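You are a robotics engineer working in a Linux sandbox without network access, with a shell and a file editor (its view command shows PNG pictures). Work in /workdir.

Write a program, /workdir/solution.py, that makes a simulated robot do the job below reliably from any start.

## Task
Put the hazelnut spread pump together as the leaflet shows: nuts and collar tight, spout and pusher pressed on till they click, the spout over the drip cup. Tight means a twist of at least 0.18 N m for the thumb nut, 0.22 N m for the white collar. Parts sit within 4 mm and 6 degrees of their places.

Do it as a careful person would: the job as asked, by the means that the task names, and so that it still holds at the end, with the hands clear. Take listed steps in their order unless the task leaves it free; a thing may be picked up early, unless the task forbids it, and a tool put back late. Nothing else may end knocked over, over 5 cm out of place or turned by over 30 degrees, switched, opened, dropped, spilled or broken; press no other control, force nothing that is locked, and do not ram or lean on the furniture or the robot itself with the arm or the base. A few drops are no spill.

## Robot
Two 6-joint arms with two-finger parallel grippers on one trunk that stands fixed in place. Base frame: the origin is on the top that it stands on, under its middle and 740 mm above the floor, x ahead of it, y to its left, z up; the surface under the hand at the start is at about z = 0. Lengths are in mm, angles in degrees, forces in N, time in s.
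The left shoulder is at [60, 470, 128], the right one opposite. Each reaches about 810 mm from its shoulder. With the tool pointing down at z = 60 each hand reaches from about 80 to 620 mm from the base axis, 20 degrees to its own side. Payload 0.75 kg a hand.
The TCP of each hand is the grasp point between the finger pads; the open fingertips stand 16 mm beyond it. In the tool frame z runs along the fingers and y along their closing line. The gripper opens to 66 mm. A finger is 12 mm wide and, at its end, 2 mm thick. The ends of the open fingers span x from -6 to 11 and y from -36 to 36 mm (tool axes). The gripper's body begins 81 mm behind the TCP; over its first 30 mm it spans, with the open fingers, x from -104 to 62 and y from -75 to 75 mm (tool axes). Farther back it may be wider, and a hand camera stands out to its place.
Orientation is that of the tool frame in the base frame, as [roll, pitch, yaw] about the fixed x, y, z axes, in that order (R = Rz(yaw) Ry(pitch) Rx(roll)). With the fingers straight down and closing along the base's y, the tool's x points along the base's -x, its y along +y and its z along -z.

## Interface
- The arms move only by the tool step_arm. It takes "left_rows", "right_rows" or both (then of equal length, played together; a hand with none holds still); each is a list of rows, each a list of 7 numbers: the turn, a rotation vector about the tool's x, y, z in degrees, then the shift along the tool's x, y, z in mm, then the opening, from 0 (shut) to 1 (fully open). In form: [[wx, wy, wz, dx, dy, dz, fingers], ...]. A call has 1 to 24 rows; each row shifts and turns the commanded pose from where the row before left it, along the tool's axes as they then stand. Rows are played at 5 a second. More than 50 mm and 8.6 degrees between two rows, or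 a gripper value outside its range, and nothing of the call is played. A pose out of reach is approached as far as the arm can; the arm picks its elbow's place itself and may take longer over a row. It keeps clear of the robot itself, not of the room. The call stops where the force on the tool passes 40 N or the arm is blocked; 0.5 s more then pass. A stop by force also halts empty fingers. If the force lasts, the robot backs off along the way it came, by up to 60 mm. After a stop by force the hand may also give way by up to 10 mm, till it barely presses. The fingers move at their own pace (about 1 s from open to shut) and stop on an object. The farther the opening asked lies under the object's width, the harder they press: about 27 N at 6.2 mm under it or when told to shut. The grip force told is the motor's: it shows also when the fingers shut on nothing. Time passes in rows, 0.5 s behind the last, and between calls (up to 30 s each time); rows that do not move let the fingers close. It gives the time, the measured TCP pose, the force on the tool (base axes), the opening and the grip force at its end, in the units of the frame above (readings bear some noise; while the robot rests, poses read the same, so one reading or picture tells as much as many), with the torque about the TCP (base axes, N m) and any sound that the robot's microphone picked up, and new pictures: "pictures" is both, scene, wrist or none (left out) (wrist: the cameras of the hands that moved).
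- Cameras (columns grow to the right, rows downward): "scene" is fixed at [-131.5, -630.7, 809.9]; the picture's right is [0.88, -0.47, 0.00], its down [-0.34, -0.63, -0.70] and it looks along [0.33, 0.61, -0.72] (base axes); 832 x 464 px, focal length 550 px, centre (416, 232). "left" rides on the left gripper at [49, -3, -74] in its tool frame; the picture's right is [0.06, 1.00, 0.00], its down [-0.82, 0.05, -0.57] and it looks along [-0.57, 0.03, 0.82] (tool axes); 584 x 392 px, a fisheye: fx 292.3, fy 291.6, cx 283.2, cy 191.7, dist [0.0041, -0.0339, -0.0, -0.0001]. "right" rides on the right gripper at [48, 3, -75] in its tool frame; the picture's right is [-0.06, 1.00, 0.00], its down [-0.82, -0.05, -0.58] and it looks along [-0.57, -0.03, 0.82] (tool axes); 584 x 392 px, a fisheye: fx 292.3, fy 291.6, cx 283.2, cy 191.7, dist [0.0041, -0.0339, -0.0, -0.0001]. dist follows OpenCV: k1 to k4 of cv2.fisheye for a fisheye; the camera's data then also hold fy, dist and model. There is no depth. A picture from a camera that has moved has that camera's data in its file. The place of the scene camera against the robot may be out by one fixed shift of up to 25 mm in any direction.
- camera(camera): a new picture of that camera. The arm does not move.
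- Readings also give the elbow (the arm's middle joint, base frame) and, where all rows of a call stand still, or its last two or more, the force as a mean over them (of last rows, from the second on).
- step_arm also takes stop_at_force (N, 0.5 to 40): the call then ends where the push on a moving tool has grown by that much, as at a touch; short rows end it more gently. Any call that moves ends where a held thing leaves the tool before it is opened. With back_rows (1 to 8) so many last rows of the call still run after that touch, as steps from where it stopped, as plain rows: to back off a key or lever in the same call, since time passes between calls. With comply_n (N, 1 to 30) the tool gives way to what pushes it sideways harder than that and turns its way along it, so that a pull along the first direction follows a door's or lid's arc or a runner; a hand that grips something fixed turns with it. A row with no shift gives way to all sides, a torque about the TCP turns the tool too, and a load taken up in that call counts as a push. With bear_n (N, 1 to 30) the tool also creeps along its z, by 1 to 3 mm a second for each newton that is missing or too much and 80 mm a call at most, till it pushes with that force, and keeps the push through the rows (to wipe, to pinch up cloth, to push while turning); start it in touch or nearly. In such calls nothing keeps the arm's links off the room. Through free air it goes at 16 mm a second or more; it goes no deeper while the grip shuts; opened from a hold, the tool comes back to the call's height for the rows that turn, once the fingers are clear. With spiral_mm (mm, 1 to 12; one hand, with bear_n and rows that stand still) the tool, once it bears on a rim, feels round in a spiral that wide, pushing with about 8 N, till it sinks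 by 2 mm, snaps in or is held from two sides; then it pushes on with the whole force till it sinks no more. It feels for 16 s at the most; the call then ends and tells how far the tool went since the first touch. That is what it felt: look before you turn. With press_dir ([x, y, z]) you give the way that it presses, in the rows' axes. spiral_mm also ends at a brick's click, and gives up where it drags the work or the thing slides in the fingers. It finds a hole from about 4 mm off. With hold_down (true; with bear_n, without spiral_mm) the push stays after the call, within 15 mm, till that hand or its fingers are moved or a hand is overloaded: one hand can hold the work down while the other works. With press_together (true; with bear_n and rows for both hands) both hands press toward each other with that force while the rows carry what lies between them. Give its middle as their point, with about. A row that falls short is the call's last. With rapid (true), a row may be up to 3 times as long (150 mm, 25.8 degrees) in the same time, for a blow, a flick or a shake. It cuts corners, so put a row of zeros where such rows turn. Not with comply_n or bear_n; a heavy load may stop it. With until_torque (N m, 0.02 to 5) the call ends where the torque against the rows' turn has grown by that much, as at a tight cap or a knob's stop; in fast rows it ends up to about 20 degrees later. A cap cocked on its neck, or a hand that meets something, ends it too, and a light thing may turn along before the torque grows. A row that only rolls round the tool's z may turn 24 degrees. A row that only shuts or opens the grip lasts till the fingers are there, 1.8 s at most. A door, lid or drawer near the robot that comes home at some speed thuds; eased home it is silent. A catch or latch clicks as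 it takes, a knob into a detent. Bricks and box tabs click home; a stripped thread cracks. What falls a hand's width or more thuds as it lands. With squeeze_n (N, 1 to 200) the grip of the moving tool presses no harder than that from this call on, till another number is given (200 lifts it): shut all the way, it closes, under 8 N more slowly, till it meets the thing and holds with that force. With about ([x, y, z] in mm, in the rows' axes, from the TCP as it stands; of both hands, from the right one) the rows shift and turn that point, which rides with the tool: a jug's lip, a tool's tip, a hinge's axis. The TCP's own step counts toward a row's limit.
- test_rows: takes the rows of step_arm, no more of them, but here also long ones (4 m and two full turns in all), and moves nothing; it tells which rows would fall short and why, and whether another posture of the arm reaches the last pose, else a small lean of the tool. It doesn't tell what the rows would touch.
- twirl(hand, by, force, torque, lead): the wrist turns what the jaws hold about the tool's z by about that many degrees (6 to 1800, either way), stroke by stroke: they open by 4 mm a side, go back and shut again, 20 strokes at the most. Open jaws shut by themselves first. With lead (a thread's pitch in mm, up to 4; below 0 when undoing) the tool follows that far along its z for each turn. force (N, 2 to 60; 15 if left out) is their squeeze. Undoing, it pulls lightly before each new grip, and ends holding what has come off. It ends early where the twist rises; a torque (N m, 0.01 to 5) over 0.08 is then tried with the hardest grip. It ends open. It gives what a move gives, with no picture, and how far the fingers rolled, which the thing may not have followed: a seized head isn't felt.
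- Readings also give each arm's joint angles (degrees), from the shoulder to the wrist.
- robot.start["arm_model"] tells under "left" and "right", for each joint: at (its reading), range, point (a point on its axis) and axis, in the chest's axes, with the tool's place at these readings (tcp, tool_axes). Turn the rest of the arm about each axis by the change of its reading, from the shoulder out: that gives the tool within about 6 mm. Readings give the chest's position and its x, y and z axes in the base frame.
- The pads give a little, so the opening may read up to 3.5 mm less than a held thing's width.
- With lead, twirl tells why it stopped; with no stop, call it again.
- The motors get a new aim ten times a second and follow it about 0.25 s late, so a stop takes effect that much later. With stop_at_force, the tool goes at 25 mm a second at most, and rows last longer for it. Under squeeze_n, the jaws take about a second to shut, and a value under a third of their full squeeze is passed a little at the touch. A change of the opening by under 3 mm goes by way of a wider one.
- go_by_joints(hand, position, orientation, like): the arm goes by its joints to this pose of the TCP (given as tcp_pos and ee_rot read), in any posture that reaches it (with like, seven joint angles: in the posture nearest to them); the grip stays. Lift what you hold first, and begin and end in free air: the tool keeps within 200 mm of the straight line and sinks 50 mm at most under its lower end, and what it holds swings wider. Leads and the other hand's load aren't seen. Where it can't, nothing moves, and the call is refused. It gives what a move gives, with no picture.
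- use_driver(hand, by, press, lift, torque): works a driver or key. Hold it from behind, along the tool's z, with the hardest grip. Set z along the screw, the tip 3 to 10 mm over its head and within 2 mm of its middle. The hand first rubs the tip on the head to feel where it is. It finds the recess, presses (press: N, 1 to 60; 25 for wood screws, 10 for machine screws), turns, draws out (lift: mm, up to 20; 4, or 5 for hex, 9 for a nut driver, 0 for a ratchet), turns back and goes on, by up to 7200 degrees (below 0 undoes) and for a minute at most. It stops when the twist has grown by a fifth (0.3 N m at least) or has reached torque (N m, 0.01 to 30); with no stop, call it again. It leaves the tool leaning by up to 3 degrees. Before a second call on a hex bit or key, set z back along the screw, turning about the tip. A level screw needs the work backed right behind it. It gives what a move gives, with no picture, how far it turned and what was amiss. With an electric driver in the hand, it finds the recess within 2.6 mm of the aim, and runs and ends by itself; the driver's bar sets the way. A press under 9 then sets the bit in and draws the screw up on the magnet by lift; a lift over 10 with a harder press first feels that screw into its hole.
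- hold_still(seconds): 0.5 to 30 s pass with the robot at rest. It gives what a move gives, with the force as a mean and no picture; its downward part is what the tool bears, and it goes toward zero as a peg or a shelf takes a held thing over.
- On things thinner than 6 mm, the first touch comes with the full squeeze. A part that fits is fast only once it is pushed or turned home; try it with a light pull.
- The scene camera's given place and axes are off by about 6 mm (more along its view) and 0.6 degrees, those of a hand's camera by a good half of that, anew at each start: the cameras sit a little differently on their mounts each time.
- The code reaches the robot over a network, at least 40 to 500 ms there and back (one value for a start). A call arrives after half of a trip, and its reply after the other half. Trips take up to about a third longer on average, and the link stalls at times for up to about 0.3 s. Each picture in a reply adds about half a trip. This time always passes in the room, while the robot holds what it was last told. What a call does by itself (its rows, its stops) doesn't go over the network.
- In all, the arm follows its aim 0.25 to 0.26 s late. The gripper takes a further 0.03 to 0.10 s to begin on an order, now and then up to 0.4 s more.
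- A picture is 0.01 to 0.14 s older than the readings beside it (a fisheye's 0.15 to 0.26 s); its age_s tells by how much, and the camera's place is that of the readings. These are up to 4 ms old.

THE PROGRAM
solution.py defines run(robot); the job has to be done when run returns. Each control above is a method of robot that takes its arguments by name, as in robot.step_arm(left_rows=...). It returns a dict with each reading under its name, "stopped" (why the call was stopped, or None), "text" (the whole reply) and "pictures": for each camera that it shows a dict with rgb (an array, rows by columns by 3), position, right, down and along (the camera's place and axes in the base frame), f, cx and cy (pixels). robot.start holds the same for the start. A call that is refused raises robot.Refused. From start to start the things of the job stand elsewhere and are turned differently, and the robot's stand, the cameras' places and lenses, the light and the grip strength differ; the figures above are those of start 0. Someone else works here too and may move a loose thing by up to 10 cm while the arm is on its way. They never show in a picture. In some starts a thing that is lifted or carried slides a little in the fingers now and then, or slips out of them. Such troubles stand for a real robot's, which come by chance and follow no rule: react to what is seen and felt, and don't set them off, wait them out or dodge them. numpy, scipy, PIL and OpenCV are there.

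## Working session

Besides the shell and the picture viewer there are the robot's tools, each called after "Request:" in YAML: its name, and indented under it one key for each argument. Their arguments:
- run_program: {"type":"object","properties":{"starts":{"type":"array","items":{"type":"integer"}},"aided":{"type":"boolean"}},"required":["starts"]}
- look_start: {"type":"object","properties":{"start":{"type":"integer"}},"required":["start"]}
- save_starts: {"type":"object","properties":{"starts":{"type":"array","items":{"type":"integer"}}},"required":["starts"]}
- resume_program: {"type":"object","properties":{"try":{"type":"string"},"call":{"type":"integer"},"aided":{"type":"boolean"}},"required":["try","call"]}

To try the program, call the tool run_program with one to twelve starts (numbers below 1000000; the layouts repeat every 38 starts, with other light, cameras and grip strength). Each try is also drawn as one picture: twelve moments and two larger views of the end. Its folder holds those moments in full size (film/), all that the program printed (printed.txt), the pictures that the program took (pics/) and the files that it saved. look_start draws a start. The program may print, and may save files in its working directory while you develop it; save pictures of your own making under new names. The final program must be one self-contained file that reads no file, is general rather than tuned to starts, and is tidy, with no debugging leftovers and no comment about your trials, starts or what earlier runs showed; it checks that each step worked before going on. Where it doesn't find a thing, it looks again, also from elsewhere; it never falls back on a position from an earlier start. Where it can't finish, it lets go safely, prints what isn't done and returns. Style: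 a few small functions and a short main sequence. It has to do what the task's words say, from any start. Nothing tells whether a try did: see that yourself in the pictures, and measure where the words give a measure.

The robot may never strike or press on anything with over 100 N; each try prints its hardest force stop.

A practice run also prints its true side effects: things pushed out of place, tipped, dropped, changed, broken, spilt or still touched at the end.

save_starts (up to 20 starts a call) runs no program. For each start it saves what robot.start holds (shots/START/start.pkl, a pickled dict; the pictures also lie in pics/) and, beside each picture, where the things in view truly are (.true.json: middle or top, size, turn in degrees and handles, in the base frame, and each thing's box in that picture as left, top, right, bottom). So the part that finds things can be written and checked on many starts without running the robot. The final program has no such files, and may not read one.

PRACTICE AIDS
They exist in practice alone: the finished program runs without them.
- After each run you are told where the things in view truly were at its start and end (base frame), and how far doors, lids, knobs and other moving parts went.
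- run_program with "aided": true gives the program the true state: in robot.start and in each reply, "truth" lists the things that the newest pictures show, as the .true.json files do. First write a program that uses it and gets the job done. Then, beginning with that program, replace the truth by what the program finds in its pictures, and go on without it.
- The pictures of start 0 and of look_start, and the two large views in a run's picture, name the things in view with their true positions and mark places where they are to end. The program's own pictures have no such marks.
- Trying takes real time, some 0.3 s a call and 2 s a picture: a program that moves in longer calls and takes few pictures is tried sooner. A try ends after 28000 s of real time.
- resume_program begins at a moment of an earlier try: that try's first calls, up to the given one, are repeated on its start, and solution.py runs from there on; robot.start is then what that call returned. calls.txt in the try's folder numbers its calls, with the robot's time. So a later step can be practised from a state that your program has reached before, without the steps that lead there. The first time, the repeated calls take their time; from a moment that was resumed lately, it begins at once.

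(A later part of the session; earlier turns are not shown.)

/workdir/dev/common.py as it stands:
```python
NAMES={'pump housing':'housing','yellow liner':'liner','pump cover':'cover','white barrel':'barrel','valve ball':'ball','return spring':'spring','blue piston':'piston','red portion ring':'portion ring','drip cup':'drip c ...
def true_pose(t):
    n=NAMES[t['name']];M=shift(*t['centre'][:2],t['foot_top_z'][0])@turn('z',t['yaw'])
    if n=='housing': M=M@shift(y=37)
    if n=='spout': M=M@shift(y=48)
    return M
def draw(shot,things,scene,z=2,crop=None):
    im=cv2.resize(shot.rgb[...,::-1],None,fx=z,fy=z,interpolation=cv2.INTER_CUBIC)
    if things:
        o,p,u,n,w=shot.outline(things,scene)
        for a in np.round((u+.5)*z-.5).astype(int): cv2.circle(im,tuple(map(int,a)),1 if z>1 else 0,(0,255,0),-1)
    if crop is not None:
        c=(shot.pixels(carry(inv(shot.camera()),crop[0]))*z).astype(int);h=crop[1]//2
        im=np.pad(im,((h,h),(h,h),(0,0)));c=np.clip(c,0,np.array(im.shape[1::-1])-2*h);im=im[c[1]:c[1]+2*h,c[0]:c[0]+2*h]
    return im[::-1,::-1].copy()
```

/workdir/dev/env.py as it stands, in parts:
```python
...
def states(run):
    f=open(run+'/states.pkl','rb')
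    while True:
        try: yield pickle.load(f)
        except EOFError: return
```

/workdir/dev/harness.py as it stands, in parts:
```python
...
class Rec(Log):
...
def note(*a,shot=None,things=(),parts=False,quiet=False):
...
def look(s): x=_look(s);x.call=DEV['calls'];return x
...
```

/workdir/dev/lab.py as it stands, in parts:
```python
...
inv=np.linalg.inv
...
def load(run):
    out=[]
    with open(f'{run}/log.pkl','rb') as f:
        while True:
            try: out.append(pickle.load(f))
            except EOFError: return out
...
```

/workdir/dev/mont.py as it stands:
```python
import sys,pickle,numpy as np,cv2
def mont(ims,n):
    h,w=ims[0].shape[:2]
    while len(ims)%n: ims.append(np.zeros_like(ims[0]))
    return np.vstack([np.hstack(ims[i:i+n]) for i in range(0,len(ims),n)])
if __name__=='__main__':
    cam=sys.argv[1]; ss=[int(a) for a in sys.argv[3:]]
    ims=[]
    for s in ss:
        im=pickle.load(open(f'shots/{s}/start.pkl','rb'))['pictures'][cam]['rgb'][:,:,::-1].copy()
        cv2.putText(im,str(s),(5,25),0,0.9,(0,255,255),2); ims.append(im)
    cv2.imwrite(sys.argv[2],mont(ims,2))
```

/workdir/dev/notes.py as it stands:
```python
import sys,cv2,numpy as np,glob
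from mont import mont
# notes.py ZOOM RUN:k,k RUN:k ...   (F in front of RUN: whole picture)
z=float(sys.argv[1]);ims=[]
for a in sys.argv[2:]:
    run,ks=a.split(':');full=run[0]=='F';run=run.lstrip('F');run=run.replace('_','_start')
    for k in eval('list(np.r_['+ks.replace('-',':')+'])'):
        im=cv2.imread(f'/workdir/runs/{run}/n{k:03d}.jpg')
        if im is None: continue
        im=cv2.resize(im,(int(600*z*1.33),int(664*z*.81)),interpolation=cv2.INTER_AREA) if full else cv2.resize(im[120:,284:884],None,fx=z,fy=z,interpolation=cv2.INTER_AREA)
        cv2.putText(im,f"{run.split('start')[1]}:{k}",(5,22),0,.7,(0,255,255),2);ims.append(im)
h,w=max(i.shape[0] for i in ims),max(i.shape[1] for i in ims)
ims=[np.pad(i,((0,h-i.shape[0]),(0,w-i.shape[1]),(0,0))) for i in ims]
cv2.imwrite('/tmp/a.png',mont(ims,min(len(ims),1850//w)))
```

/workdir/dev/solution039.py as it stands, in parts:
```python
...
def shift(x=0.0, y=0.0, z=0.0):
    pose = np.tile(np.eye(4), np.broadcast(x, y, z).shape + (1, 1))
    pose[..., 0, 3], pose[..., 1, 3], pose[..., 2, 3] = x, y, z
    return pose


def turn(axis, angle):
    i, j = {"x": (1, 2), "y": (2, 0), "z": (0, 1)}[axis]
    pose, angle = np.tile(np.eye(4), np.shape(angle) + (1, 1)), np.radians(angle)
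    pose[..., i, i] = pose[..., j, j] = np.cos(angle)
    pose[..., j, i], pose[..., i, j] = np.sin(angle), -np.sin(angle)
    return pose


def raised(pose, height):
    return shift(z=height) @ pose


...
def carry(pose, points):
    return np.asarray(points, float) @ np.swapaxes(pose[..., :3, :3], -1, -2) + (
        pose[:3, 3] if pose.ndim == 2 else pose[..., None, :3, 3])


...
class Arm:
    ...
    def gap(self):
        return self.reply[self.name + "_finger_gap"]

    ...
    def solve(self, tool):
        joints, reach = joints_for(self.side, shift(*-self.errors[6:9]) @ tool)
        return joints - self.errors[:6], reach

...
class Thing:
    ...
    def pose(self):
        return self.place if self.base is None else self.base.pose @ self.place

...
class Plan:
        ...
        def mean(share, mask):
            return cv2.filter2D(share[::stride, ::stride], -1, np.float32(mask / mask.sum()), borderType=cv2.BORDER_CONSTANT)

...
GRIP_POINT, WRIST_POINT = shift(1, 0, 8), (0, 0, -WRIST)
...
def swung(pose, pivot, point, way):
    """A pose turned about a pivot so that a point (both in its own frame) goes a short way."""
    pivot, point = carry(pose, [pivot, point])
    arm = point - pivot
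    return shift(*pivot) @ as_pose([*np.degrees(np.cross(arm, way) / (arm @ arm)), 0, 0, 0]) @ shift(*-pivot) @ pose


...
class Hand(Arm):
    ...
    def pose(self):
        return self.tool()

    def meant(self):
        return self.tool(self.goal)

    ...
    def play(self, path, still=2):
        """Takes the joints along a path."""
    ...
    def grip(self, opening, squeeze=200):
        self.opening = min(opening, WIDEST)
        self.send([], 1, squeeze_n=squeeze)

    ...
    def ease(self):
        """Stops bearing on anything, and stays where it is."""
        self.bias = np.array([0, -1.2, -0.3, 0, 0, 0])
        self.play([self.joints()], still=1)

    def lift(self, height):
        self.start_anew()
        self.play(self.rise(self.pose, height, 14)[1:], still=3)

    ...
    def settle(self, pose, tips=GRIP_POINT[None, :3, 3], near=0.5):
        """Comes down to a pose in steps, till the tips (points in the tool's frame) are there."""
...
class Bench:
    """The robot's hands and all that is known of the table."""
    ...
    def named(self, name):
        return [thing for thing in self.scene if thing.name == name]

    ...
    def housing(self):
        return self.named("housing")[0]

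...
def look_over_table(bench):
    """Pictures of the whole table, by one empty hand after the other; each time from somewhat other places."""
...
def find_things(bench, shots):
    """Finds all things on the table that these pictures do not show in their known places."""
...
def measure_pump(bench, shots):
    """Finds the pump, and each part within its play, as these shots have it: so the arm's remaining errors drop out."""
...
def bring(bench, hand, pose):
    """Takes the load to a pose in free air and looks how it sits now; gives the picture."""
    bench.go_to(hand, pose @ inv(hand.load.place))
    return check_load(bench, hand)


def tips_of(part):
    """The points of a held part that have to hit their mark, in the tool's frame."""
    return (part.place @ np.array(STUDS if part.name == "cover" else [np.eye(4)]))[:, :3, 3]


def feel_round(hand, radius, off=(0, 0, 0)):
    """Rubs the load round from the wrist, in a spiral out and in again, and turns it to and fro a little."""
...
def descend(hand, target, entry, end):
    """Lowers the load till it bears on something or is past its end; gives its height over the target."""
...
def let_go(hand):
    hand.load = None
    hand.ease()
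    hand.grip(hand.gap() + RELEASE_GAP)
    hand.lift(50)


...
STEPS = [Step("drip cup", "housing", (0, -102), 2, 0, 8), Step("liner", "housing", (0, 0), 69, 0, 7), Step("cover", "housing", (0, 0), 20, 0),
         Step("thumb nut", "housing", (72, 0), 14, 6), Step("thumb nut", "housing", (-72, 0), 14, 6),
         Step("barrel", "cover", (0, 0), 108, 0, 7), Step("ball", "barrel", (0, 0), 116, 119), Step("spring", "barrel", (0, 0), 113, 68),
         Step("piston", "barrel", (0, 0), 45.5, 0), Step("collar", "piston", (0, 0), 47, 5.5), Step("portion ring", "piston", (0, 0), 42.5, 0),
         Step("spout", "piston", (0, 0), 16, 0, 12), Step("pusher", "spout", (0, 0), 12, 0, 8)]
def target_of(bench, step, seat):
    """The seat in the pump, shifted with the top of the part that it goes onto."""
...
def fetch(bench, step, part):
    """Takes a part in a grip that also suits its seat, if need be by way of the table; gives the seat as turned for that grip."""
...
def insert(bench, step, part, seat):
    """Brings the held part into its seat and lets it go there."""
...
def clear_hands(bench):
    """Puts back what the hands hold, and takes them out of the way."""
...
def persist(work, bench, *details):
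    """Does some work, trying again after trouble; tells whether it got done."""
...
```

```bash
cd /workdir; cat > solution.py <<'E'
exec(open('/workdir/dev/harness.py').read())
def true(n): return [x for x in DEV['truth'] if n in x['name']][0]
def res(h):
    h.look();c=true('cup');p=carry(inv(true_pose(true('housing'))),c['centre']);return 'ok' if p[2]<16.5 and c['tilt']<1 else f"[{p[0]:.0f},{p[1]+102:.0f},{p[2]:.0f}/{c['tilt']}]"
def run(robot):
    robot=Rec(robot);DEV['cap']=1100;DEV['bench']=b=Bench(robot);out=[]
    try:
        assert persist(survey,b);part=b.named('drip cup')[0];st=STEPS[0];seats=[]
        def get(b):
            if b.troubled: clear_hands(b);find_things(b,look_over_table(b))
            seats.append(fetch(b,st,part))
        assert persist(get,b);seat=seats[0];h=part.base;place=part.place;out.append(str(true('housing')['centre']))
        for off in ((0,3),(0,-3),(3,0),(-3,0)):
            for how in 'LJ':
                bring(b,h,raised(target_of(b,st,seat),20));t=b.housing.pose@shift(*off)@seat
                h.settle(raised(t,7)@inv(part.place),tips_of(part));descend(h,t,st.entry,st.end)
                h.ease();h.grip(h.gap()+3);r0=res(h)
                if how=='L': feel_round(h,6)
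                else:
                    c=h.meant()
                    for way in 3.5*(b.housing.pose@turn('z',[0,180,90,270]))[:,:3,0]:
                        h.grip(0);h.play([h.solve(swung(c,WRIST_POINT,GRIP_POINT[:3,3],way))[0]]);h.grip(h.gap()+3)
                r1=res(h);out.append(f"{off}{how}:{r0}>{r1}");note('RESULT',off,how,things=[part])
                part.base,part.place,part.seat=b.housing,seat,seat;let_go(h);measure_pump(b,[h.look()])
                h.settle(part.pose@inv(place),near=.8);h.grip(0);h.load=part;part.base,part.place=h,place;h.lift(30)
        out.append(str(true('housing')['centre']))
    except TimeUp: out.append('TIME UP')
    except Exception: out.append(traceback.format_exc()[-200:])
    print(*out)
E
```

```text
(no output)
```

Request:
run_program:
  starts: [0,5,225,168,44]
  aided: true

```text
start 0: the program ran to its end; ended at 264 s after 174 calls; force stops 0; side effects: none; picture: runs/040_start0/film.png
truly, at the start (base frame, mm): pump housing middle [352.0, 30.0, 64.0], turned -84.0 degrees; yellow liner middle [389.0, 216.0, 47.0], turned 101.0 degrees; pump cover middle [110.0, 141.0, 12.0], turned 17.0 degrees; white barrel middle [154.0, 4.0, 61.0], turned -124.0 degrees; valve ball middle [326.0, -314.0, 35.0], turned -96.0 degrees; return spring middle [254.0, -417.0, 35.0], turned 163.0 degrees; blue piston middle [153.0, -173.0, 46.0], turned 83.0 degrees; red portion ring middle [-21.0, -202.0, 8.0], turned -115.0 degrees; drip cup middle [341.0, 355.0, 9.0], turned 121.0 degrees; thumb nut middle [211.0, 311.0, 8.0], turned -92.0 degrees; thumb nut middle [125.0, 263.0, 8.0], turned -43.0 degrees; white collar middle [159.0, -344.0, 14.0], turned 118.0 degrees; steel spout middle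 [531.0, -95.0, 18.0], turned 166.0 degrees; brown pusher middle [165.0, -243.0, 11.0], turned -156.0 degrees; draining block middle [336.0, -221.0, 14.0], turned -96.0 degrees; pump leaflet middle [589.0, 315.0, 133.0], turned -90.0 degrees
truly, at the end (base frame, mm): pump housing middle [352.0, 30.0, 64.0], turned -84.0 degrees; yellow liner middle [389.0, 216.0, 47.0], turned 101.0 degrees; pump cover middle [110.0, 141.0, 12.0], turned 17.0 degrees; white barrel middle [154.0, 4.0, 61.0], turned -124.0 degrees; valve ball middle [326.0, -314.0, 35.0], turned -96.0 degrees; return spring middle [254.0, -417.0, 35.0], turned 163.0 degrees; blue piston middle [153.0, -173.0, 46.0], turned 83.0 degrees; red portion ring middle [-21.0, -202.0, 8.0], turned -115.0 degrees; drip cup middle [287.0, 22.0, 18.0], turned 96.0 degrees; thumb nut middle [211.0, 311.0, 8.0], turned -92.0 degrees; thumb nut middle [125.0, 263.0, 8.0], turned -43.0 degrees; white collar middle [159.0, -344.0, 14.0], turned 118.0 degrees; steel spout middle [531.0, -95.0, 18.0], turned 166.0 degrees; brown pusher middle [165.0, -243.0, 11.0], turned -156.0 degrees; draining block middle [336.0, -221.0, 14.0], turned -96.0 degrees; pump leaflet middle [589.0, 315.0, 133.0], turned -90.0 degrees
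[352.0, 30.0, 64.0] (0, 3)L:[1,4,18/5]>ok (0, 3)J:[1,6,18/5]>[-0,4,18/5] (0, -3)L:ok>ok ^^^
  File "/workdir/src/e_hand.py", line 94, in send
    raise Trouble(why)
<run_path>.Trouble: stopped in row 6 (left hand): the held thing left the tool; the commanded pose is now the measured one

start 5: the program ran to its end; ended at 532 s after 346 calls; force stops 0; side effects: sp tray is still touched; picture: runs/040_start5/film.png
truly, at the start (base frame, mm): pump housing middle [207.0, 4.0, 64.0], turned -73.0 degrees; yellow liner middle [447.0, 271.0, 47.0], turned 171.0 degrees; pump cover middle [97.0, 232.0, 12.0], turned -171.0 degrees; white barrel middle [295.0, -205.0, 61.0], turned -18.0 degrees; valve ball middle [394.0, -297.0, 35.0], turned -93.0 degrees; return spring middle [170.0, -288.0, 35.0], turned -127.0 degrees; blue piston middle [429.0, -442.0, 46.0], turned 9.0 degrees; red portion ring middle [326.0, -273.0, 8.0], turned 11.0 degrees; drip cup middle [403.0, 432.0, 9.0], turned 87.0 degrees; thumb nut middle [252.0, 278.0, 8.0], turned -44.0 degrees; thumb nut middle [455.0, 127.0, 8.0], turned 68.0 degrees; white collar middle [515.0, -3.0, 14.0], turned -148.0 degrees; steel spout middle [547.0, -279.0, 18.0], turned 34.0 degrees; brown pusher middle [274.0, -424.0, 11.0], turned 125.0 degrees; draining block middle [399.0, -204.0, 14.0], turned -93.0 degrees; pump leaflet middle [639.0, 315.0, 133.0], turned -90.0 degrees
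truly, at the end (base frame, mm): pump housing middle [207.0, 4.0, 64.0], turned -73.0 degrees; yellow liner middle [447.0, 271.0, 47.0], turned 171.0 degrees; pump cover middle [97.0, 232.0, 12.0], turned -171.0 degrees; white barrel middle [295.0, -205.0, 61.0], turned -18.0 degrees; valve ball middle [394.0, -297.0, 35.0], turned -93.0 degrees; return spring middle [170.0, -288.0, 35.0], turned -127.0 degrees; blue piston middle [429.0, -442.0, 46.0], turned 9.0 degrees; red portion ring middle [326.0, -273.0, 8.0], turned 11.0 degrees; drip cup middle [144.0, -19.0, 49.0], turned 108.0 degrees; thumb nut middle [252.0, 278.0, 8.0], turned -44.0 degrees; thumb nut middle [455.0, 127.0, 8.0], turned 68.0 degrees; white collar middle [515.0, -3.0, 14.0], turned -148.0 degrees; steel spout middle [547.0, -279.0, 18.0], turned 34.0 degrees; brown pusher middle [274.0, -424.0, 11.0], turned 125.0 degrees; draining block middle [399.0, -204.0, 14.0], turned -93.0 degrees
[207.0, 4.0, 64.0] (0, 3)L:[2,2,18/4]>ok (0, 3)J:ok>ok (0, -3)L:[-2,-6,18/5]>[-1,-4,20/10] (0, -3)J:[-2,-6,18/5]>[1,-4,22/13] (3, 0)L:[3,-1,18/3]>ok (3, 0)J:[7,-3,20/0]>[6,-4,20/6] (-3, 0)L:[7,-2,18/4]>[8,-2,18/4] (-3, 0)J:[8,-2,18/4]>[6,-1,18/4] [207.0, 4.0, 64.0]

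start 225: the program ran to its end; ended at 414 s after 282 calls; force stops 0; side effects: sp tray is still touched; picture: runs/040_start225/film.png
truly, at the start (base frame, mm): pump housing middle [235.0, 58.0, 64.0], turned -95.0 degrees; yellow liner middle [426.0, 191.0, 47.0], turned 75.0 degrees; pump cover middle [253.0, 236.0, 12.0], turned 177.0 degrees; white barrel middle [98.0, -105.0, 61.0], turned 125.0 degrees; valve ball middle [377.0, -338.0, 35.0], turned -90.0 degrees; return spring middle [272.0, -187.0, 35.0], turned 74.0 degrees; blue piston middle [445.0, -131.0, 46.0], turned 156.0 degrees; red portion ring middle [194.0, -102.0, 8.0], turned 14.0 degrees; drip cup middle [215.0, 446.0, 9.0], turned -44.0 degrees; thumb nut middle [426.0, 342.0, 8.0], turned -37.0 degrees; thumb nut middle [118.0, 208.0, 8.0], turned -66.0 degrees; white collar middle [262.0, -319.0, 14.0], turned -58.0 degrees; steel spout middle [449.0, -60.0, 18.0], turned 106.0 degrees; brown pusher middle [580.0, -142.0, 11.0], turned -7.0 degrees; draining block middle [377.0, -245.0, 14.0], turned -90.0 degrees; pump leaflet middle [612.0, 368.0, 133.0], turned -86.0 degrees
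truly, at the end (base frame, mm): pump housing middle [235.0, 58.0, 64.0], turned -95.0 degrees; yellow liner middle [426.0, 191.0, 47.0], turned 75.0 degrees; pump cover middle [253.0, 236.0, 12.0], turned 177.0 degrees; white barrel middle [98.0, -105.0, 61.0], turned 125.0 degrees; valve ball middle [377.0, -338.0, 35.0], turned -90.0 degrees; return spring middle [272.0, -187.0, 35.0], turned 74.0 degrees; blue piston middle [445.0, -131.0, 46.0], turned 156.0 degrees; red portion ring middle [194.0, -102.0, 8.0], turned 14.0 degrees; drip cup middle [169.0, 56.0, 18.0], turned 85.0 degrees; thumb nut middle [426.0, 342.0, 8.0], turned -37.0 degrees; thumb nut middle [118.0, 208.0, 8.0], turned -66.0 degrees; white collar middle [262.0, -319.0, 14.0], turned -58.0 degrees; steel spout middle [449.0, -60.0, 18.0], turned 106.0 degrees; brown pusher middle [580.0, -142.0, 11.0], turned -7.0 degrees; draining block middle [377.0, -245.0, 14.0], turned -90.0 degrees
[235.0, 58.0, 64.0] (0, 3)L:[2,4,18/5]>[1,9,18/5] (0, 3)J:[2,6,18/5]>[2,7,18/5] (0, -3)L:ok>ok (0, -3)J:ok>ok (3, 0)L:[5,-1,18/3]>[3,1,16/1] (3, 0)J:[8,0,18/4]>[8,-2,18/4] e;h.lift(30)
    ~~~~~~~~^^^^^^^^^^^^^^^^^^^^^^^^^^^^^^
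  File "/workdir/src/e_hand.py", line 182, in settle
    raise Trouble("the hand meets something")
<run_path>.Trouble: the hand meets something

start 168: the program ran to its end; ended at 539 s after 346 calls; force stops 0; side effects: sp tray is still touched; picture: runs/040_start168/film.png
truly, at the start (base frame, mm): pump housing middle [373.0, 64.0, 64.0], turned 89.0 degrees; yellow liner middle [345.0, 291.0, 47.0], turned 62.0 degrees; pump cover middle [57.0, 224.0, 12.0], turned -89.0 degrees; white barrel middle [291.0, -369.0, 61.0], turned -20.0 degrees; valve ball middle [349.0, -258.0, 35.0], turned -89.0 degrees; return spring middle [425.0, -136.0, 35.0], turned 152.0 degrees; blue piston middle [281.0, -300.0, 46.0], turned -102.0 degrees; red portion ring middle [260.0, -81.0, 8.0], turned 41.0 degrees; drip cup middle [425.0, 463.0, 9.0], turned 116.0 degrees; thumb nut middle [216.0, 431.0, 8.0], turned 159.0 degrees; thumb nut middle [205.0, 539.0, 8.0], turned 113.0 degrees; white collar middle [77.0, -258.0, 14.0], turned 32.0 degrees; steel spout middle [192.0, 163.0, 18.0], turned -49.0 degrees; brown pusher middle [191.0, -192.0, 11.0], turned -162.0 degrees; draining block middle [347.0, -165.0, 14.0], turned -89.0 degrees; pump leaflet middle [589.0, 365.0, 133.0], turned -90.0 degrees
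truly, at the end (base frame, mm): pump housing middle [373.0, 64.0, 64.0], turned 89.0 degrees; yellow liner middle [345.0, 291.0, 47.0], turned 62.0 degrees; pump cover middle [57.0, 224.0, 12.0], turned -89.0 degrees; white barrel middle [291.0, -369.0, 61.0], turned -20.0 degrees; valve ball middle [349.0, -258.0, 35.0], turned -89.0 degrees; return spring middle [425.0, -136.0, 35.0], turned 152.0 degrees; blue piston middle [281.0, -300.0, 46.0], turned -102.0 degrees; red portion ring middle [260.0, -81.0, 8.0], turned 41.0 degrees; drip cup middle [436.0, 54.0, 45.0], turned 89.0 degrees; thumb nut middle [216.0, 431.0, 8.0], turned 159.0 degrees; thumb nut middle [205.0, 539.0, 8.0], turned 113.0 degrees; white collar middle [77.0, -258.0, 14.0], turned 32.0 degrees; steel spout middle [192.0, 163.0, 18.0], turned -49.0 degrees; brown pusher middle [191.0, -192.0, 11.0], turned -162.0 degrees; draining block middle [347.0, -165.0, 14.0], turned -89.0 degrees; pump leaflet middle [589.0, 365.0, 133.0], turned -90.0 degrees
[373.0, 64.0, 64.0] (0, 3)L:[-1,3,18/5]>ok (0, 3)J:[-2,3,20/0]>[-1,2,18/4] (0, -3)L:[0,-3,18/4]>ok (0, -3)J:[1,-3,18/4]>[-1,-5,22/13] (3, 0)L:ok>ok (3, 0)J:ok>ok (-3, 0)L:[-7,-0,18/4]>[-7,-1,18/4] (-3, 0)J:[-10,-0,18/4]>[-11,-3,18/4] [373.0, 64.0, 64.0]

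start 44: the program ran to its end; ended at 599 s after 427 calls; force stops 0; side effects: sp tray is still touched; picture: runs/040_start44/film.png
truly, at the start (base frame, mm): pump housing middle [368.0, -40.0, 64.0], turned -83.0 degrees; yellow liner middle [450.0, 154.0, 47.0], turned -109.0 degrees; pump cover middle [141.0, 195.0, 12.0], turned 81.0 degrees; white barrel middle [589.0, 13.0, 61.0], turned -105.0 degrees; valve ball middle [497.0, -387.0, 35.0], turned -96.0 degrees; return spring middle [309.0, -410.0, 35.0], turned -103.0 degrees; blue piston middle [119.0, -95.0, 46.0], turned -120.0 degrees; red portion ring middle [150.0, -370.0, 8.0], turned -48.0 degrees; drip cup middle [292.0, 344.0, 9.0], turned -78.0 degrees; thumb nut middle [164.0, 326.0, 8.0], turned 126.0 degrees; thumb nut middle [425.0, 334.0, 8.0], turned -23.0 degrees; white collar middle [382.0, -284.0, 14.0], turned 89.0 degrees; steel spout middle [604.0, -88.0, 18.0], turned 147.0 degrees; brown pusher middle [186.0, -65.0, 11.0], turned 96.0 degrees; draining block middle [506.0, -294.0, 14.0], turned -96.0 degrees; pump leaflet middle [668.0, 313.0, 133.0], turned -92.0 degrees
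truly, at the end (base frame, mm): pump housing middle [368.0, -40.0, 64.0], turned -83.0 degrees; yellow liner middle [450.0, 154.0, 47.0], turned -109.0 degrees; pump cover middle [141.0, 195.0, 12.0], turned 81.0 degrees; white barrel middle [589.0, 13.0, 61.0], turned -105.0 degrees; valve ball middle [497.0, -387.0, 35.0], turned -96.0 degrees; return spring middle [309.0, -410.0, 35.0], turned -103.0 degrees; blue piston middle [119.0, -95.0, 46.0], turned -120.0 degrees; red portion ring middle [150.0, -370.0, 8.0], turned -48.0 degrees; drip cup middle [303.0, -48.0, 44.0], turned 96.0 degrees; thumb nut middle [164.0, 326.0, 8.0], turned 126.0 degrees; thumb nut middle [425.0, 334.0, 8.0], turned -23.0 degrees; white collar middle [382.0, -284.0, 14.0], turned 89.0 degrees; steel spout middle [604.0, -88.0, 18.0], turned 147.0 degrees; brown pusher middle [186.0, -65.0, 11.0], turned 96.0 degrees; draining block middle [506.0, -294.0, 14.0], turned -96.0 degrees
Trouble: the drip cup is not where it was
[368.0, -40.0, 64.0] (0, 3)L:[0,2,18/4]>[1,6,18/5] (0, 3)J:[1,3,18/5]>[1,5,18/5] (0, -3)L:ok>ok (0, -3)J:[1,-4,18/4]>ok (3, 0)L:[5,-0,18/4]>ok (3, 0)J:[5,-1,18/4]>ok (-3, 0)L:[-2,1,18/3]>ok (-3, 0)J:ok>ok [368.0, -40.0, 64.0]
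```

```bash
cd /workdir; for s in 5 44 168; do grep -A12 RESULT runs/040_start$s/log.txt | grep " pump " | sed 's/  */ /g; s/\[ /[/g' | cut -c1-200; done; cd dev; python3 notes.py .75 040_5:7,9,11 040_44:10,12,14 040_168:7,9; cat common.py | head -60
```

```text
[105 195] <7> pump 0.61 [-0.7 -0.2 -0. 0.5 -1.2 1.2] drip:0.57 | mine [-2. -101.6 17.2] t1.7 true [-1.2 -102.5 16. ] t0 y-180 [7.0, 25.0]
[141 242] <9> pump 0.58 [0. 0. -0.1 -0.1 0.2 -0. ] drip:0.48 | mine [0. -104.6 17.2] t0.6 true [0.1 -105. 16. ] t0 y-180 [7.0, 25.0]
[167 282] <11> pump 0.58 [-0.1 0. 0. -0.2 0. -0.3] drip:0.53 | mine [-2.1 -104.9 15.9] t0.1 true [-0.8 -104.7 16. ] t0 y-180 [7.0, 25.0]
[206 333] <13> pump 0.6 [0.1 0.1 -0. 0.1 0.2 0.2] drip:0.59 | mine [-2.2 -105.1 16.7] t1.3 true [0.1 -105. 16. ] t0 y-180 [7.0, 25.0]
[240 384] <15> pump 0.59 [-0. -0.1 -0. 0.1 -0.2 -0.5] drip:0.51 | mine [-2.3 -102.6 16. ] t0.1 true [0.4 -104.1 16. ] t0 y-179 [7.0, 25.0]
[278 434] <17> pump 0.63 [-0.1 -0. 0.1 -0.2 -0. 0.2] drip:0.63 | mine [-2.3 -104.9 16.1] t1.0 true [6.4 -104.8 18. ] t4 y-180 [7.0, 29.0]
[304 475] <19> pump 0.6 [0. 0.1 -0.1 -0. 0.1 -0.1] drip:0.53 | mine [-2.2 -102.8 16.8] t0.6 true [7.7 -104.2 18. ] t4 y-180 [7.0, 29.0]
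[340 522] <21> pump 0.56 [0. -0. -0. -0. 0.1 0.2] drip:0.42 | mine [-2.3 -102. 16.6] t0.3 true [6.1 -102.6 18. ] t4 y-179 [7.0, 29.0]
[178 288] <12> pump 0.48 [0.1 0.3 0.1 -0. 0.8 0.4] drip:0.41 | mine [1.1 -99.2 15.7] t0.9 true [0.9 -95.5 18. ] t5 y179 [7.0, 30.0]
[218 335] <14> pump 0.51 [0.1 -0. -0.4 0.9 0.6 0.5] drip:0.41 | mine [1.1 -100.8 16.1] t0.8 true [0.8 -96.5 18. ] t5 y-180 [7.0, 29.0]
[246 374] <16> pump 0.59 [0.1 -0.1 0.5 -0.8 -1.2 -1.2] drip:0.56 | mine [0.8 -99.7 14.4] t1.2 true [0.1 -101.5 16. ] t0 y-180 [7.0, 25.0]
[281 414] <18> pump 0.54 [-0.2 0. -0.1 0.1 -0.1 -0.7] drip:0.50 | mine [-0.5 -103.1 14.4] t1.2 true [-1.3 -105.3 16. ] t0 y-180 [7.0, 25.0]
[313 458] <20> pump 0.57 [0.2 -0.1 -0.2 0. 0.1 1.4] drip:0.50 | mine [0.8 -99.6 15.6] t0.1 true [1.1 -101.6 16. ] t0 y-180 [7.0, 25.0]
[351 502] <22> pump 0.48 [0.1 0.1 0.3 -0.4 0.9 -0.3] drip:0.56 | mine [0.7 -101.8 15.8] t0.2 true [2. -102.7 16. ] t0 y-180 [7.0, 25.0]
[376 537] <24> pump 0.58 [-0.3 -0.1 -0.1 0.6 -1.2 1. ] drip:0.67 | mine [-2.2 -103.2 17.6] t0.7 true [-2.3 -105.2 16. ] t0 y-180 [7.0, 25.0]
[420 588] <26> pump 0.46 [-0.1 0. 0. -0.1 0.9 -1.8] drip:0.59 | mine [0.4 -101.3 14.7] t1.3 true [0. -102.5 16. ] t0 y-180 [7.0, 25.0]
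[99 187] <7> pump 0.52 [-0. 0. 0. -0. -0. -0.1] drip:0.40 | mine [-1. -101.8 16.9] t0.6 true [-1.9 -101. 16. ] t0 y0 [7.0, 25.0]
[138 240] <9> pump 0.48 [0. -0.1 0. -0. -0.1 0.1] drip:0.34 | mine [-1. -101.4 15.8] t0.1 true [-0.9 -100. 18. ] t4 y0 [7.0, 29.0]
[163 279] <11> pump 0.48 [-0.1 0. -0. 0.8 -0. -0.2] drip:0.41 | mine [-0.9 -102.5 15.5] t0.2 true [1.2 -104. 16. ] t0 y0 [7.0, 25.0]
[200 330] <13> pump 0.47 [0. -0. -0. -0.7 -0.1 -0. ] drip:0.27 | mine [2.1 -101.5 15.8] t0.2 true [-0.8 -105. 16. ] t0 y0 [7.0, 25.0]
[227 372] <15> pump 0.51 [0.1 0. 0. 0.1 -0.1 0.7] drip:0.44 | mine [2.3 -101.5 16.9] t0.8 true [0.1 -101. 16. ] t0 y0 [7.0, 25.0]
[270 429] <17> pump 0.49 [-0.1 0. 0. -0.2 0.1 -0.6] drip:0.33 | mine [2. -101.1 15.8] t0.2 true [-1.8 -105. 16. ] t0 y1 [7.0, 25.0]
[298 472] <19> pump 0.51 [0. -0. -0. -0.1 -0.1 -0. ] drip:0.33 | mine [-0.3 -101.6 16.4] t0.3 true [-6.8 -103.1 18. ] t4 y1 [7.0, 29.0]
[340 529] <21> pump 0.47 [0. 0. -0. 0.1 0.2 0.2] drip:0.26 | mine [-0.3 -103.1 15.9] t0.3 true [-10.8 -105.2 18. ] t4 y0 [7.0, 30.0]
NAMES={'pump housing':'housing','yellow liner':'liner','pump cover':'cover','white barrel':'barrel','valve ball':'ball','return spring':'spring','blue piston':'piston','red portion ring':'portion ring','drip cup':'drip cup','thumb nut':'thumb nut','white collar':'collar','steel spout':'spout','brown pusher':'pusher','draining block':'block','pump leaflet':'leaflet'}
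def true_pose(t):
    n=NAMES[t['name']];M=shift(*t['centre'][:2],t['foot_top_z'][0])@turn('z',t['yaw'])
    if n=='housing': M=M@shift(y=37)
    if n=='spout': M=M@shift(y=48)
    return M
def draw(shot,things,scene,z=2,crop=None):
    im=cv2.resize(shot.rgb[...,::-1],None,fx=z,fy=z,interpolation=cv2.INTER_CUBIC)
    if things:
        o,p,u,n,w=shot.outline(things,scene)
        for a in np.round((u+.5)*z-.5).astype(int): cv2.circle(im,tuple(map(int,a)),1 if z>1 else 0,(0,255,0),-1)
    if crop is not None:
        c=(shot.pixels(carry(inv(shot.camera()),crop[0]))*z).astype(int);h=crop[1]//2
        im=np.pad(im,((h,h),(h,h),(0,0)));c=np.clip(c,0,np.array(im.shape[1::-1])-2*h);im=im[c[1]:c[1]+2*h,c[0]:c[0]+2*h]
    return im[::-1,::-1].copy()
```

View /tmp/a.png

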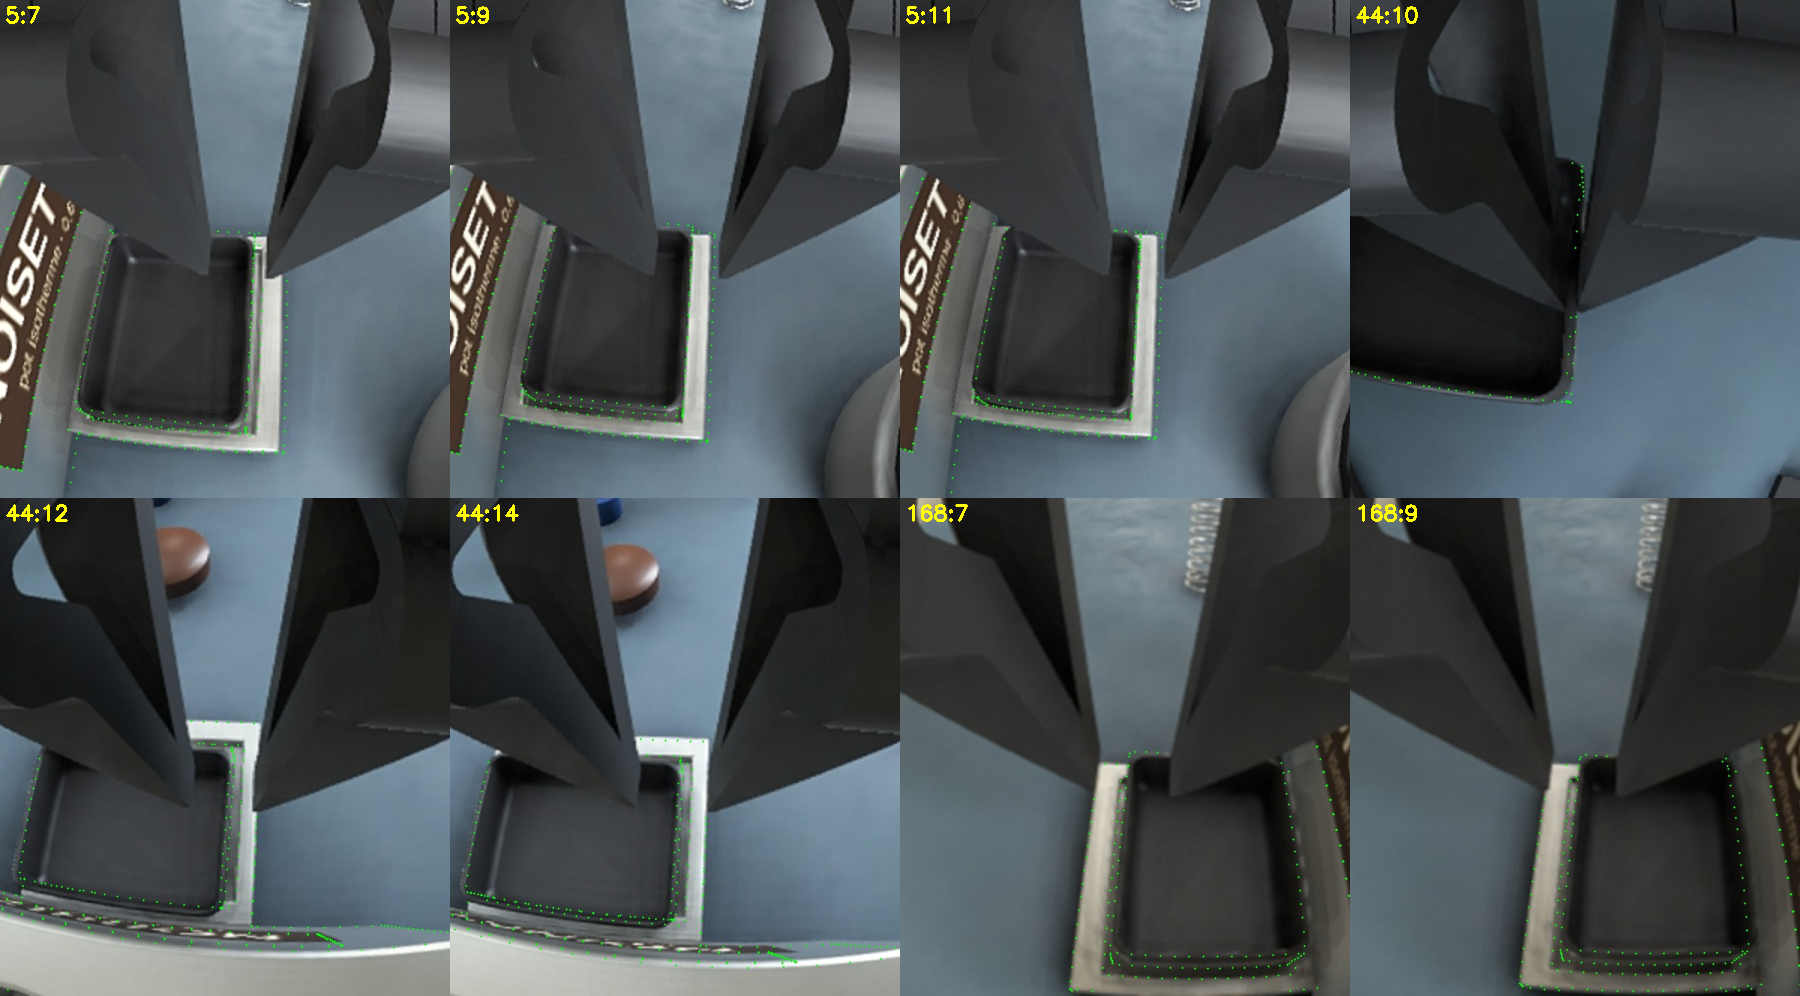

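```bash
cd /workdir/dev; cat lab.py; cat t_load.py | head -40; python3 - <<'E'
import json,glob
import numpy as np
R={}
for f in glob.glob('/workdir/shots/*/pics/*scene.true.json'):
    d=json.load(open(f));d=d if isinstance(d,list) else d.get('things',d)
    for t in d:
        if 'cup' in t['name'] or 'housing' in t['name']: R.setdefault(t['name'],[]).append(t['size'])
for k,v in R.items(): print(k,np.mean(v,0),np.std(v,0),len(v))
E
```

```text
"""Scratch helpers for probes (not part of the final program)."""
import numpy as np, pickle, cv2, time
from scipy.spatial.transform import Rotation as Rot
SIDE={'left':1,'right':-1}
def rv(v): return cv2.Rodrigues(np.radians(np.asarray(v,float)))[0]
def rx(a): return rv([a,0,0])
def ry(a): return rv([0,a,0])
def rz(a): return rv([0,0,a])
def rotvec(R): return np.degrees(Rot.from_matrix(R).as_rotvec())
def T(R=np.eye(3),p=(0,0,0)):
    M=np.eye(4);M[:3,:3]=R;M[:3,3]=p;return M
inv=np.linalg.inv
L1,L2,L3,BEND=305.94,300.,199.7,11.31
LIM=np.array([[-175,175],[-104,70],[2,178],[-175,175],[-105,126],[-175,175]],float)
def chain(h,q):
    s=SIDE[h];out=[]
    M=T(rz(-s*q[0]),(60,470*s,128));out.append(M)
    M=M@T(ry(q[1]));out.append(M)
    M=M@T(ry(q[2]),(60,0,300));out.append(M)
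    M=M@T(rz(-s*q[3]));out.append(M)
    M=M@T(ry(q[4]),(0,0,L2));out.append(M)
    M=M@T(rz(-s*q[5]));out.append(M)
    out.append(M@T(p=(0,0,L3)))
    return out
def fk(h,q): return chain(h,q)[-1]
def ik(h,M):
    s=SIDE[h];w=M[:3,3]-L3*M[:3,2]-(60,470*s,128)
    r=np.hypot(w[0],w[1]);d=np.linalg.norm(w)
    if d>L1+L2-.01 or d<20: return None
    az=np.degrees(np.arctan2(w[1],w[0]))
    a=np.degrees(np.arctan2(r,w[2])-np.arccos((L1**2+d*d-L2**2)/(2*L1*d)))
    e=180-np.degrees(np.arccos((L1**2+L2**2-d*d)/(2*L1*L2)))
    q1,q2=a-BEND,e+BEND
    W=(rz(az)@ry(q1+q2)).T@M[:3,:3]
    return np.array([-s*az,q1,q2,-s*np.degrees(np.arctan2(W[1,2],W[0,2])),np.degrees(np.arccos(W[2,2])),-s*np.degrees(np.arctan2(W[2,1],-W[2,0]))])
def ok(q): return q is not None and np.all(q>LIM[:,0]+1) and np.all(q<LIM[:,1]-1)
def tool(p,az,tilt,roll=0):
    """fingers lean by tilt toward azimuth az; camera behind."""
    return T(rz(az)@ry(180-tilt)@rz(roll),p)
def pose(r,h): return T(Rot.from_euler('xyz',r[h+'_ee_rot'],degrees=True).as_matrix(),r[h+'_tcp_pos'])
def joints(r,h): return np.delete(np.array(r[h+'_joint angles']),2)
def campose(p): 
    R=np.array([p['right'],p['down'],p['along']]).T
    u,_,v=np.linalg.svd(R)
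    return T(u@v,p['position'])
class Log:
    def __init__(s,robot): s.robot=robot;s.start=robot.start;s.Refused=robot.Refused;s.f=open('log.pkl','wb');pickle.dump(('start',{},robot.start),s.f)
    def __getattr__(s,n):
        def f(**kw):
            r=getattr(s.robot,n)(**kw);pickle.dump((n,kw,r),s.f);s.f.flush();return r
        return f
def load(run):
    out=[]
    with open(f'{run}/log.pkl','rb') as f:
        while True:
            try: out.append(pickle.load(f))
            except EOFError: return out
class Arm:
    def __init__(s,robot,h):
        s.robot=robot;s.h=h;s.r=robot.start;s.M=pose(s.r,h);s.g=1.;s.cam=inv(s.M)@campose(robot.start['pictures'][h]) if h in robot.start['pictures'] else None
    def play(s,Ms,still=2,pictures=None,**kw):
        rows=[]
        for M in Ms:
            D=inv(s.M)@M;rows.append([*map(float,rotvec(D[:3,:3])),*map(float,D[:3,3]),s.g]);s.M=M
        rows+=[[0,0,0,0,0,0,s.g]]*still
        while rows:
            k=dict(kw)
            if len(rows)<=24 and pictures: k['pictures']=pictures
            s.r=s.robot.step_arm(**{s.h+'_rows':rows[:24]},**k);rows=rows[24:]
            if s.r['stopped']: print('STOP',s.r['stopped']);break
        return s.r
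    def line(s,M,step=40,**kw):
        v=rotvec(s.M[:3,:3].T@M[:3,:3]);d=M[:3,3]-s.M[:3,3]
        n=int(max(1,np.ceil(np.linalg.norm(d)/step),np.ceil(np.linalg.norm(v)/8)))
        return s.play([T(s.M[:3,:3]@rv(v*i/n),s.M[:3,3]+d*i/n) for i in range(1,n+1)],**kw)
    def jgo(s,M,**kw):
        q0,q1=ik(s.h,s.M),ik(s.h,M)
        assert ok(q1),(q1,M)
        n=1
        while True:
            Ms=[fk(s.h,q0+(q1-q0)*i/n) for i in range(n+1)]
            if all(np.linalg.norm(a[:3,3]-b[:3,3])<45 and np.linalg.norm(rotvec(a[:3,:3].T@b[:3,:3]))<8.3 for a,b in zip(Ms,Ms[1:])):break
            n+=1
        return s.play(Ms[1:],**kw)
    def hop(s,M,z=230,**kw):
        def up(A):
            B=A.copy();B[2,3]=max(z,A[2,3])
            while not ok(ik(s.h,B)) and np.hypot(*(B[:2,3]-(60,470*SIDE[s.h])))>300: B[:2,3]+=.02*((60,470*SIDE[s.h])-B[:2,3])
            return B
        s.line(up(s.M),still=0);s.jgo(up(M),still=0);return s.line(M,**kw)
    def azim(s,p): return np.degrees(np.arctan2(p[1]-470*SIDE[s.h],p[0]-60))
    def view(s,p,az,tilt,dist,roll=0):
        M=tool((0,0,0),az,tilt,roll);C=M@s.cam
        M[:3,3]=np.array(p)-dist*C[:3,2]-C[:3,3];return M
"""Replays check_load over the pump and after taking; compares with the truth."""
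import os;os.makedirs('/tmp/smoke',exist_ok=True);os.chdir('/tmp/smoke')
exec(open('/workdir/dev/harness.py').read())
DEV['out']=open('/dev/null','w');Hand.call=lambda *a,**k: None
def note(*a,**k): pass
def vec(s): return np.array(s.split(),float)
def sts(run):
    f=open(run+'/states.pkl','rb')
    while True:
        try: yield pickle.load(f)
        except EOFError: return
def cases(run):
    f=run+'/loads.pkl'
    if os.path.exists(f): return pickle.load(open(f,'rb'))
    L=load(run);S={s['n']:s for s in sts(run)};out=[];first=True
    for l in open(run+'/log.txt'):
        if ' on table ' in l: first=True
        if m:=re.search(r'<(\d+)> +load \S+ \S+ \S+ \[(.*?)\] (kept|SLIP) \[(.*?)\]',l):
            n=int(m[1]);st=S[n];M=as_pose(vec(m[4] if m[3]=='SLIP' else m[2]))
            out.append(dict(st=st,M=GRIP_POINT@M@inv(GRIP_POINT),first=first,pic=L[st['call']][2]['pictures'][st['hand']],over=S[n+1] if n+1 in S and 'over' in S[n+1]['tag'] else None));first=False
    pickle.dump(out,open(f,'wb'));return out
D=collections.defaultdict(list);names=sys.argv[2].split(',') if len(sys.argv)>2 else None
for run in sorted(glob.glob(f'/workdir/runs/{sys.argv[1]}*')):
    for c in cases(run):
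        st=c['st'];i=[d for d in st['hands'] if d['name']==st['hand']][0]['load']
        if names and st['scene'][i-2][0] not in names: continue
        b=revive(st);h=[x for x in b.hands if x.name==st['hand']][0];p=h.load;old=p.place
        if c['first']: cur=inv(c['M'])@old;done=False
        if done: continue
        p.place=cur;Hand.look=lambda s: Shot(s,c['pic'])
        try: check_load(b,h)
        except Trouble as e: print(run[-2:],e)
        cur=p.place
        if c['over']:
            done=True;H=[x for x in c['over']['scene'] if x[0]=='housing'][0][2];T=st['truth'];Ht=[t for t in T if 'housing' in t['name']];X=[x for x in T if NAMES.get(x['name'])==p.name]
            if not X or not Ht: continue
            x=max(X,key=lambda x:x['centre'][2]);r=[]
            for p.place in (old,cur):
                d=carry(inv(H),p.centre())-carry(inv(true_pose(Ht[0])),x['centre']);r+=[np.hypot(*d[:2]),abs(d[2]),abs(np.degrees(np.arccos(min(1,p.pose[2,2])))-x['tilt'])]
            D[p.name].append(r)
pump housing [176. 206. 127.] [0. 0. 0.] 40
drip cup [70. 55. 18.] [0. 0. 0.] 40
```

```bash
cd /workdir/dev; cat > t_tray0.py <<'E'
exec(open('/workdir/dev/harness.py').read())
def sts(run):
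    f=open(run+'/states.pkl','rb')
    while True:
        try: yield pickle.load(f)
        except Exception: return
out=[]
for run in sorted(glob.glob('/workdir/runs/0[234]?_start*')):
    r=run.split('/')[-1]
    if not os.path.exists(run+'/states.pkl') or not os.path.exists(run+'/log.pkl') or r<'029': continue
    S=[]
    for st in sts(run):
        cup=[x for x in st['scene'] if x[0]=='drip cup'][0];lin=[x for x in st['scene'] if x[0]=='liner'][0]
        if lin[1] is not None or st['call']>520: break
        if st['tag'].strip() in('pump','over','load','on table'): S.append(st)
    if not S or S[0]['n']!=1 or S[0]['call']>130: continue
    need={s['call'] for s in S};P={}
    with open(run+'/log.pkl','rb') as f:
        for i in range(max(need)+1):
            try: x=pickle.load(f)
            except Exception: break
            if i in need: P[i]=x[2].get('pictures',{})
    out+=[dict(run=r,st=s,pic=P[s['call']][s['hand']]) for s in S if s['hand'] in P.get(s['call'],{})]
pickle.dump(out,open('/workdir/dev/cache/tray.pkl','wb'));print(len(out),len({c['run'] for c in out}))
E
OMP_NUM_THREADS=1 python3 t_tray0.py; python3 - <<'E'
import cv2,numpy as np,sys
sys.path.insert(0,'/workdir/dev')
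from mont import mont
ims=[]
for r,k,c in (('040_start5',7,(520,570)),('040_start5',17,(520,570)),('040_start44',16,(480,580)),('040_start5',2,None),('040_start0',7,(520,570)),('040_start225',7,(520,570))):
    im=cv2.imread(f'/workdir/runs/{r}/n{k:03d}.jpg')
    if c is None: c=(560,480)
    ims.append(cv2.resize(im[c[1]-200:c[1]+200,c[0]-200:c[0]+200],None,fx=1.5,fy=1.5,interpolation=cv2.INTER_CUBIC))
cv2.imwrite('/tmp/a.png',mont(ims,3))
E
```

```text
468 28
```

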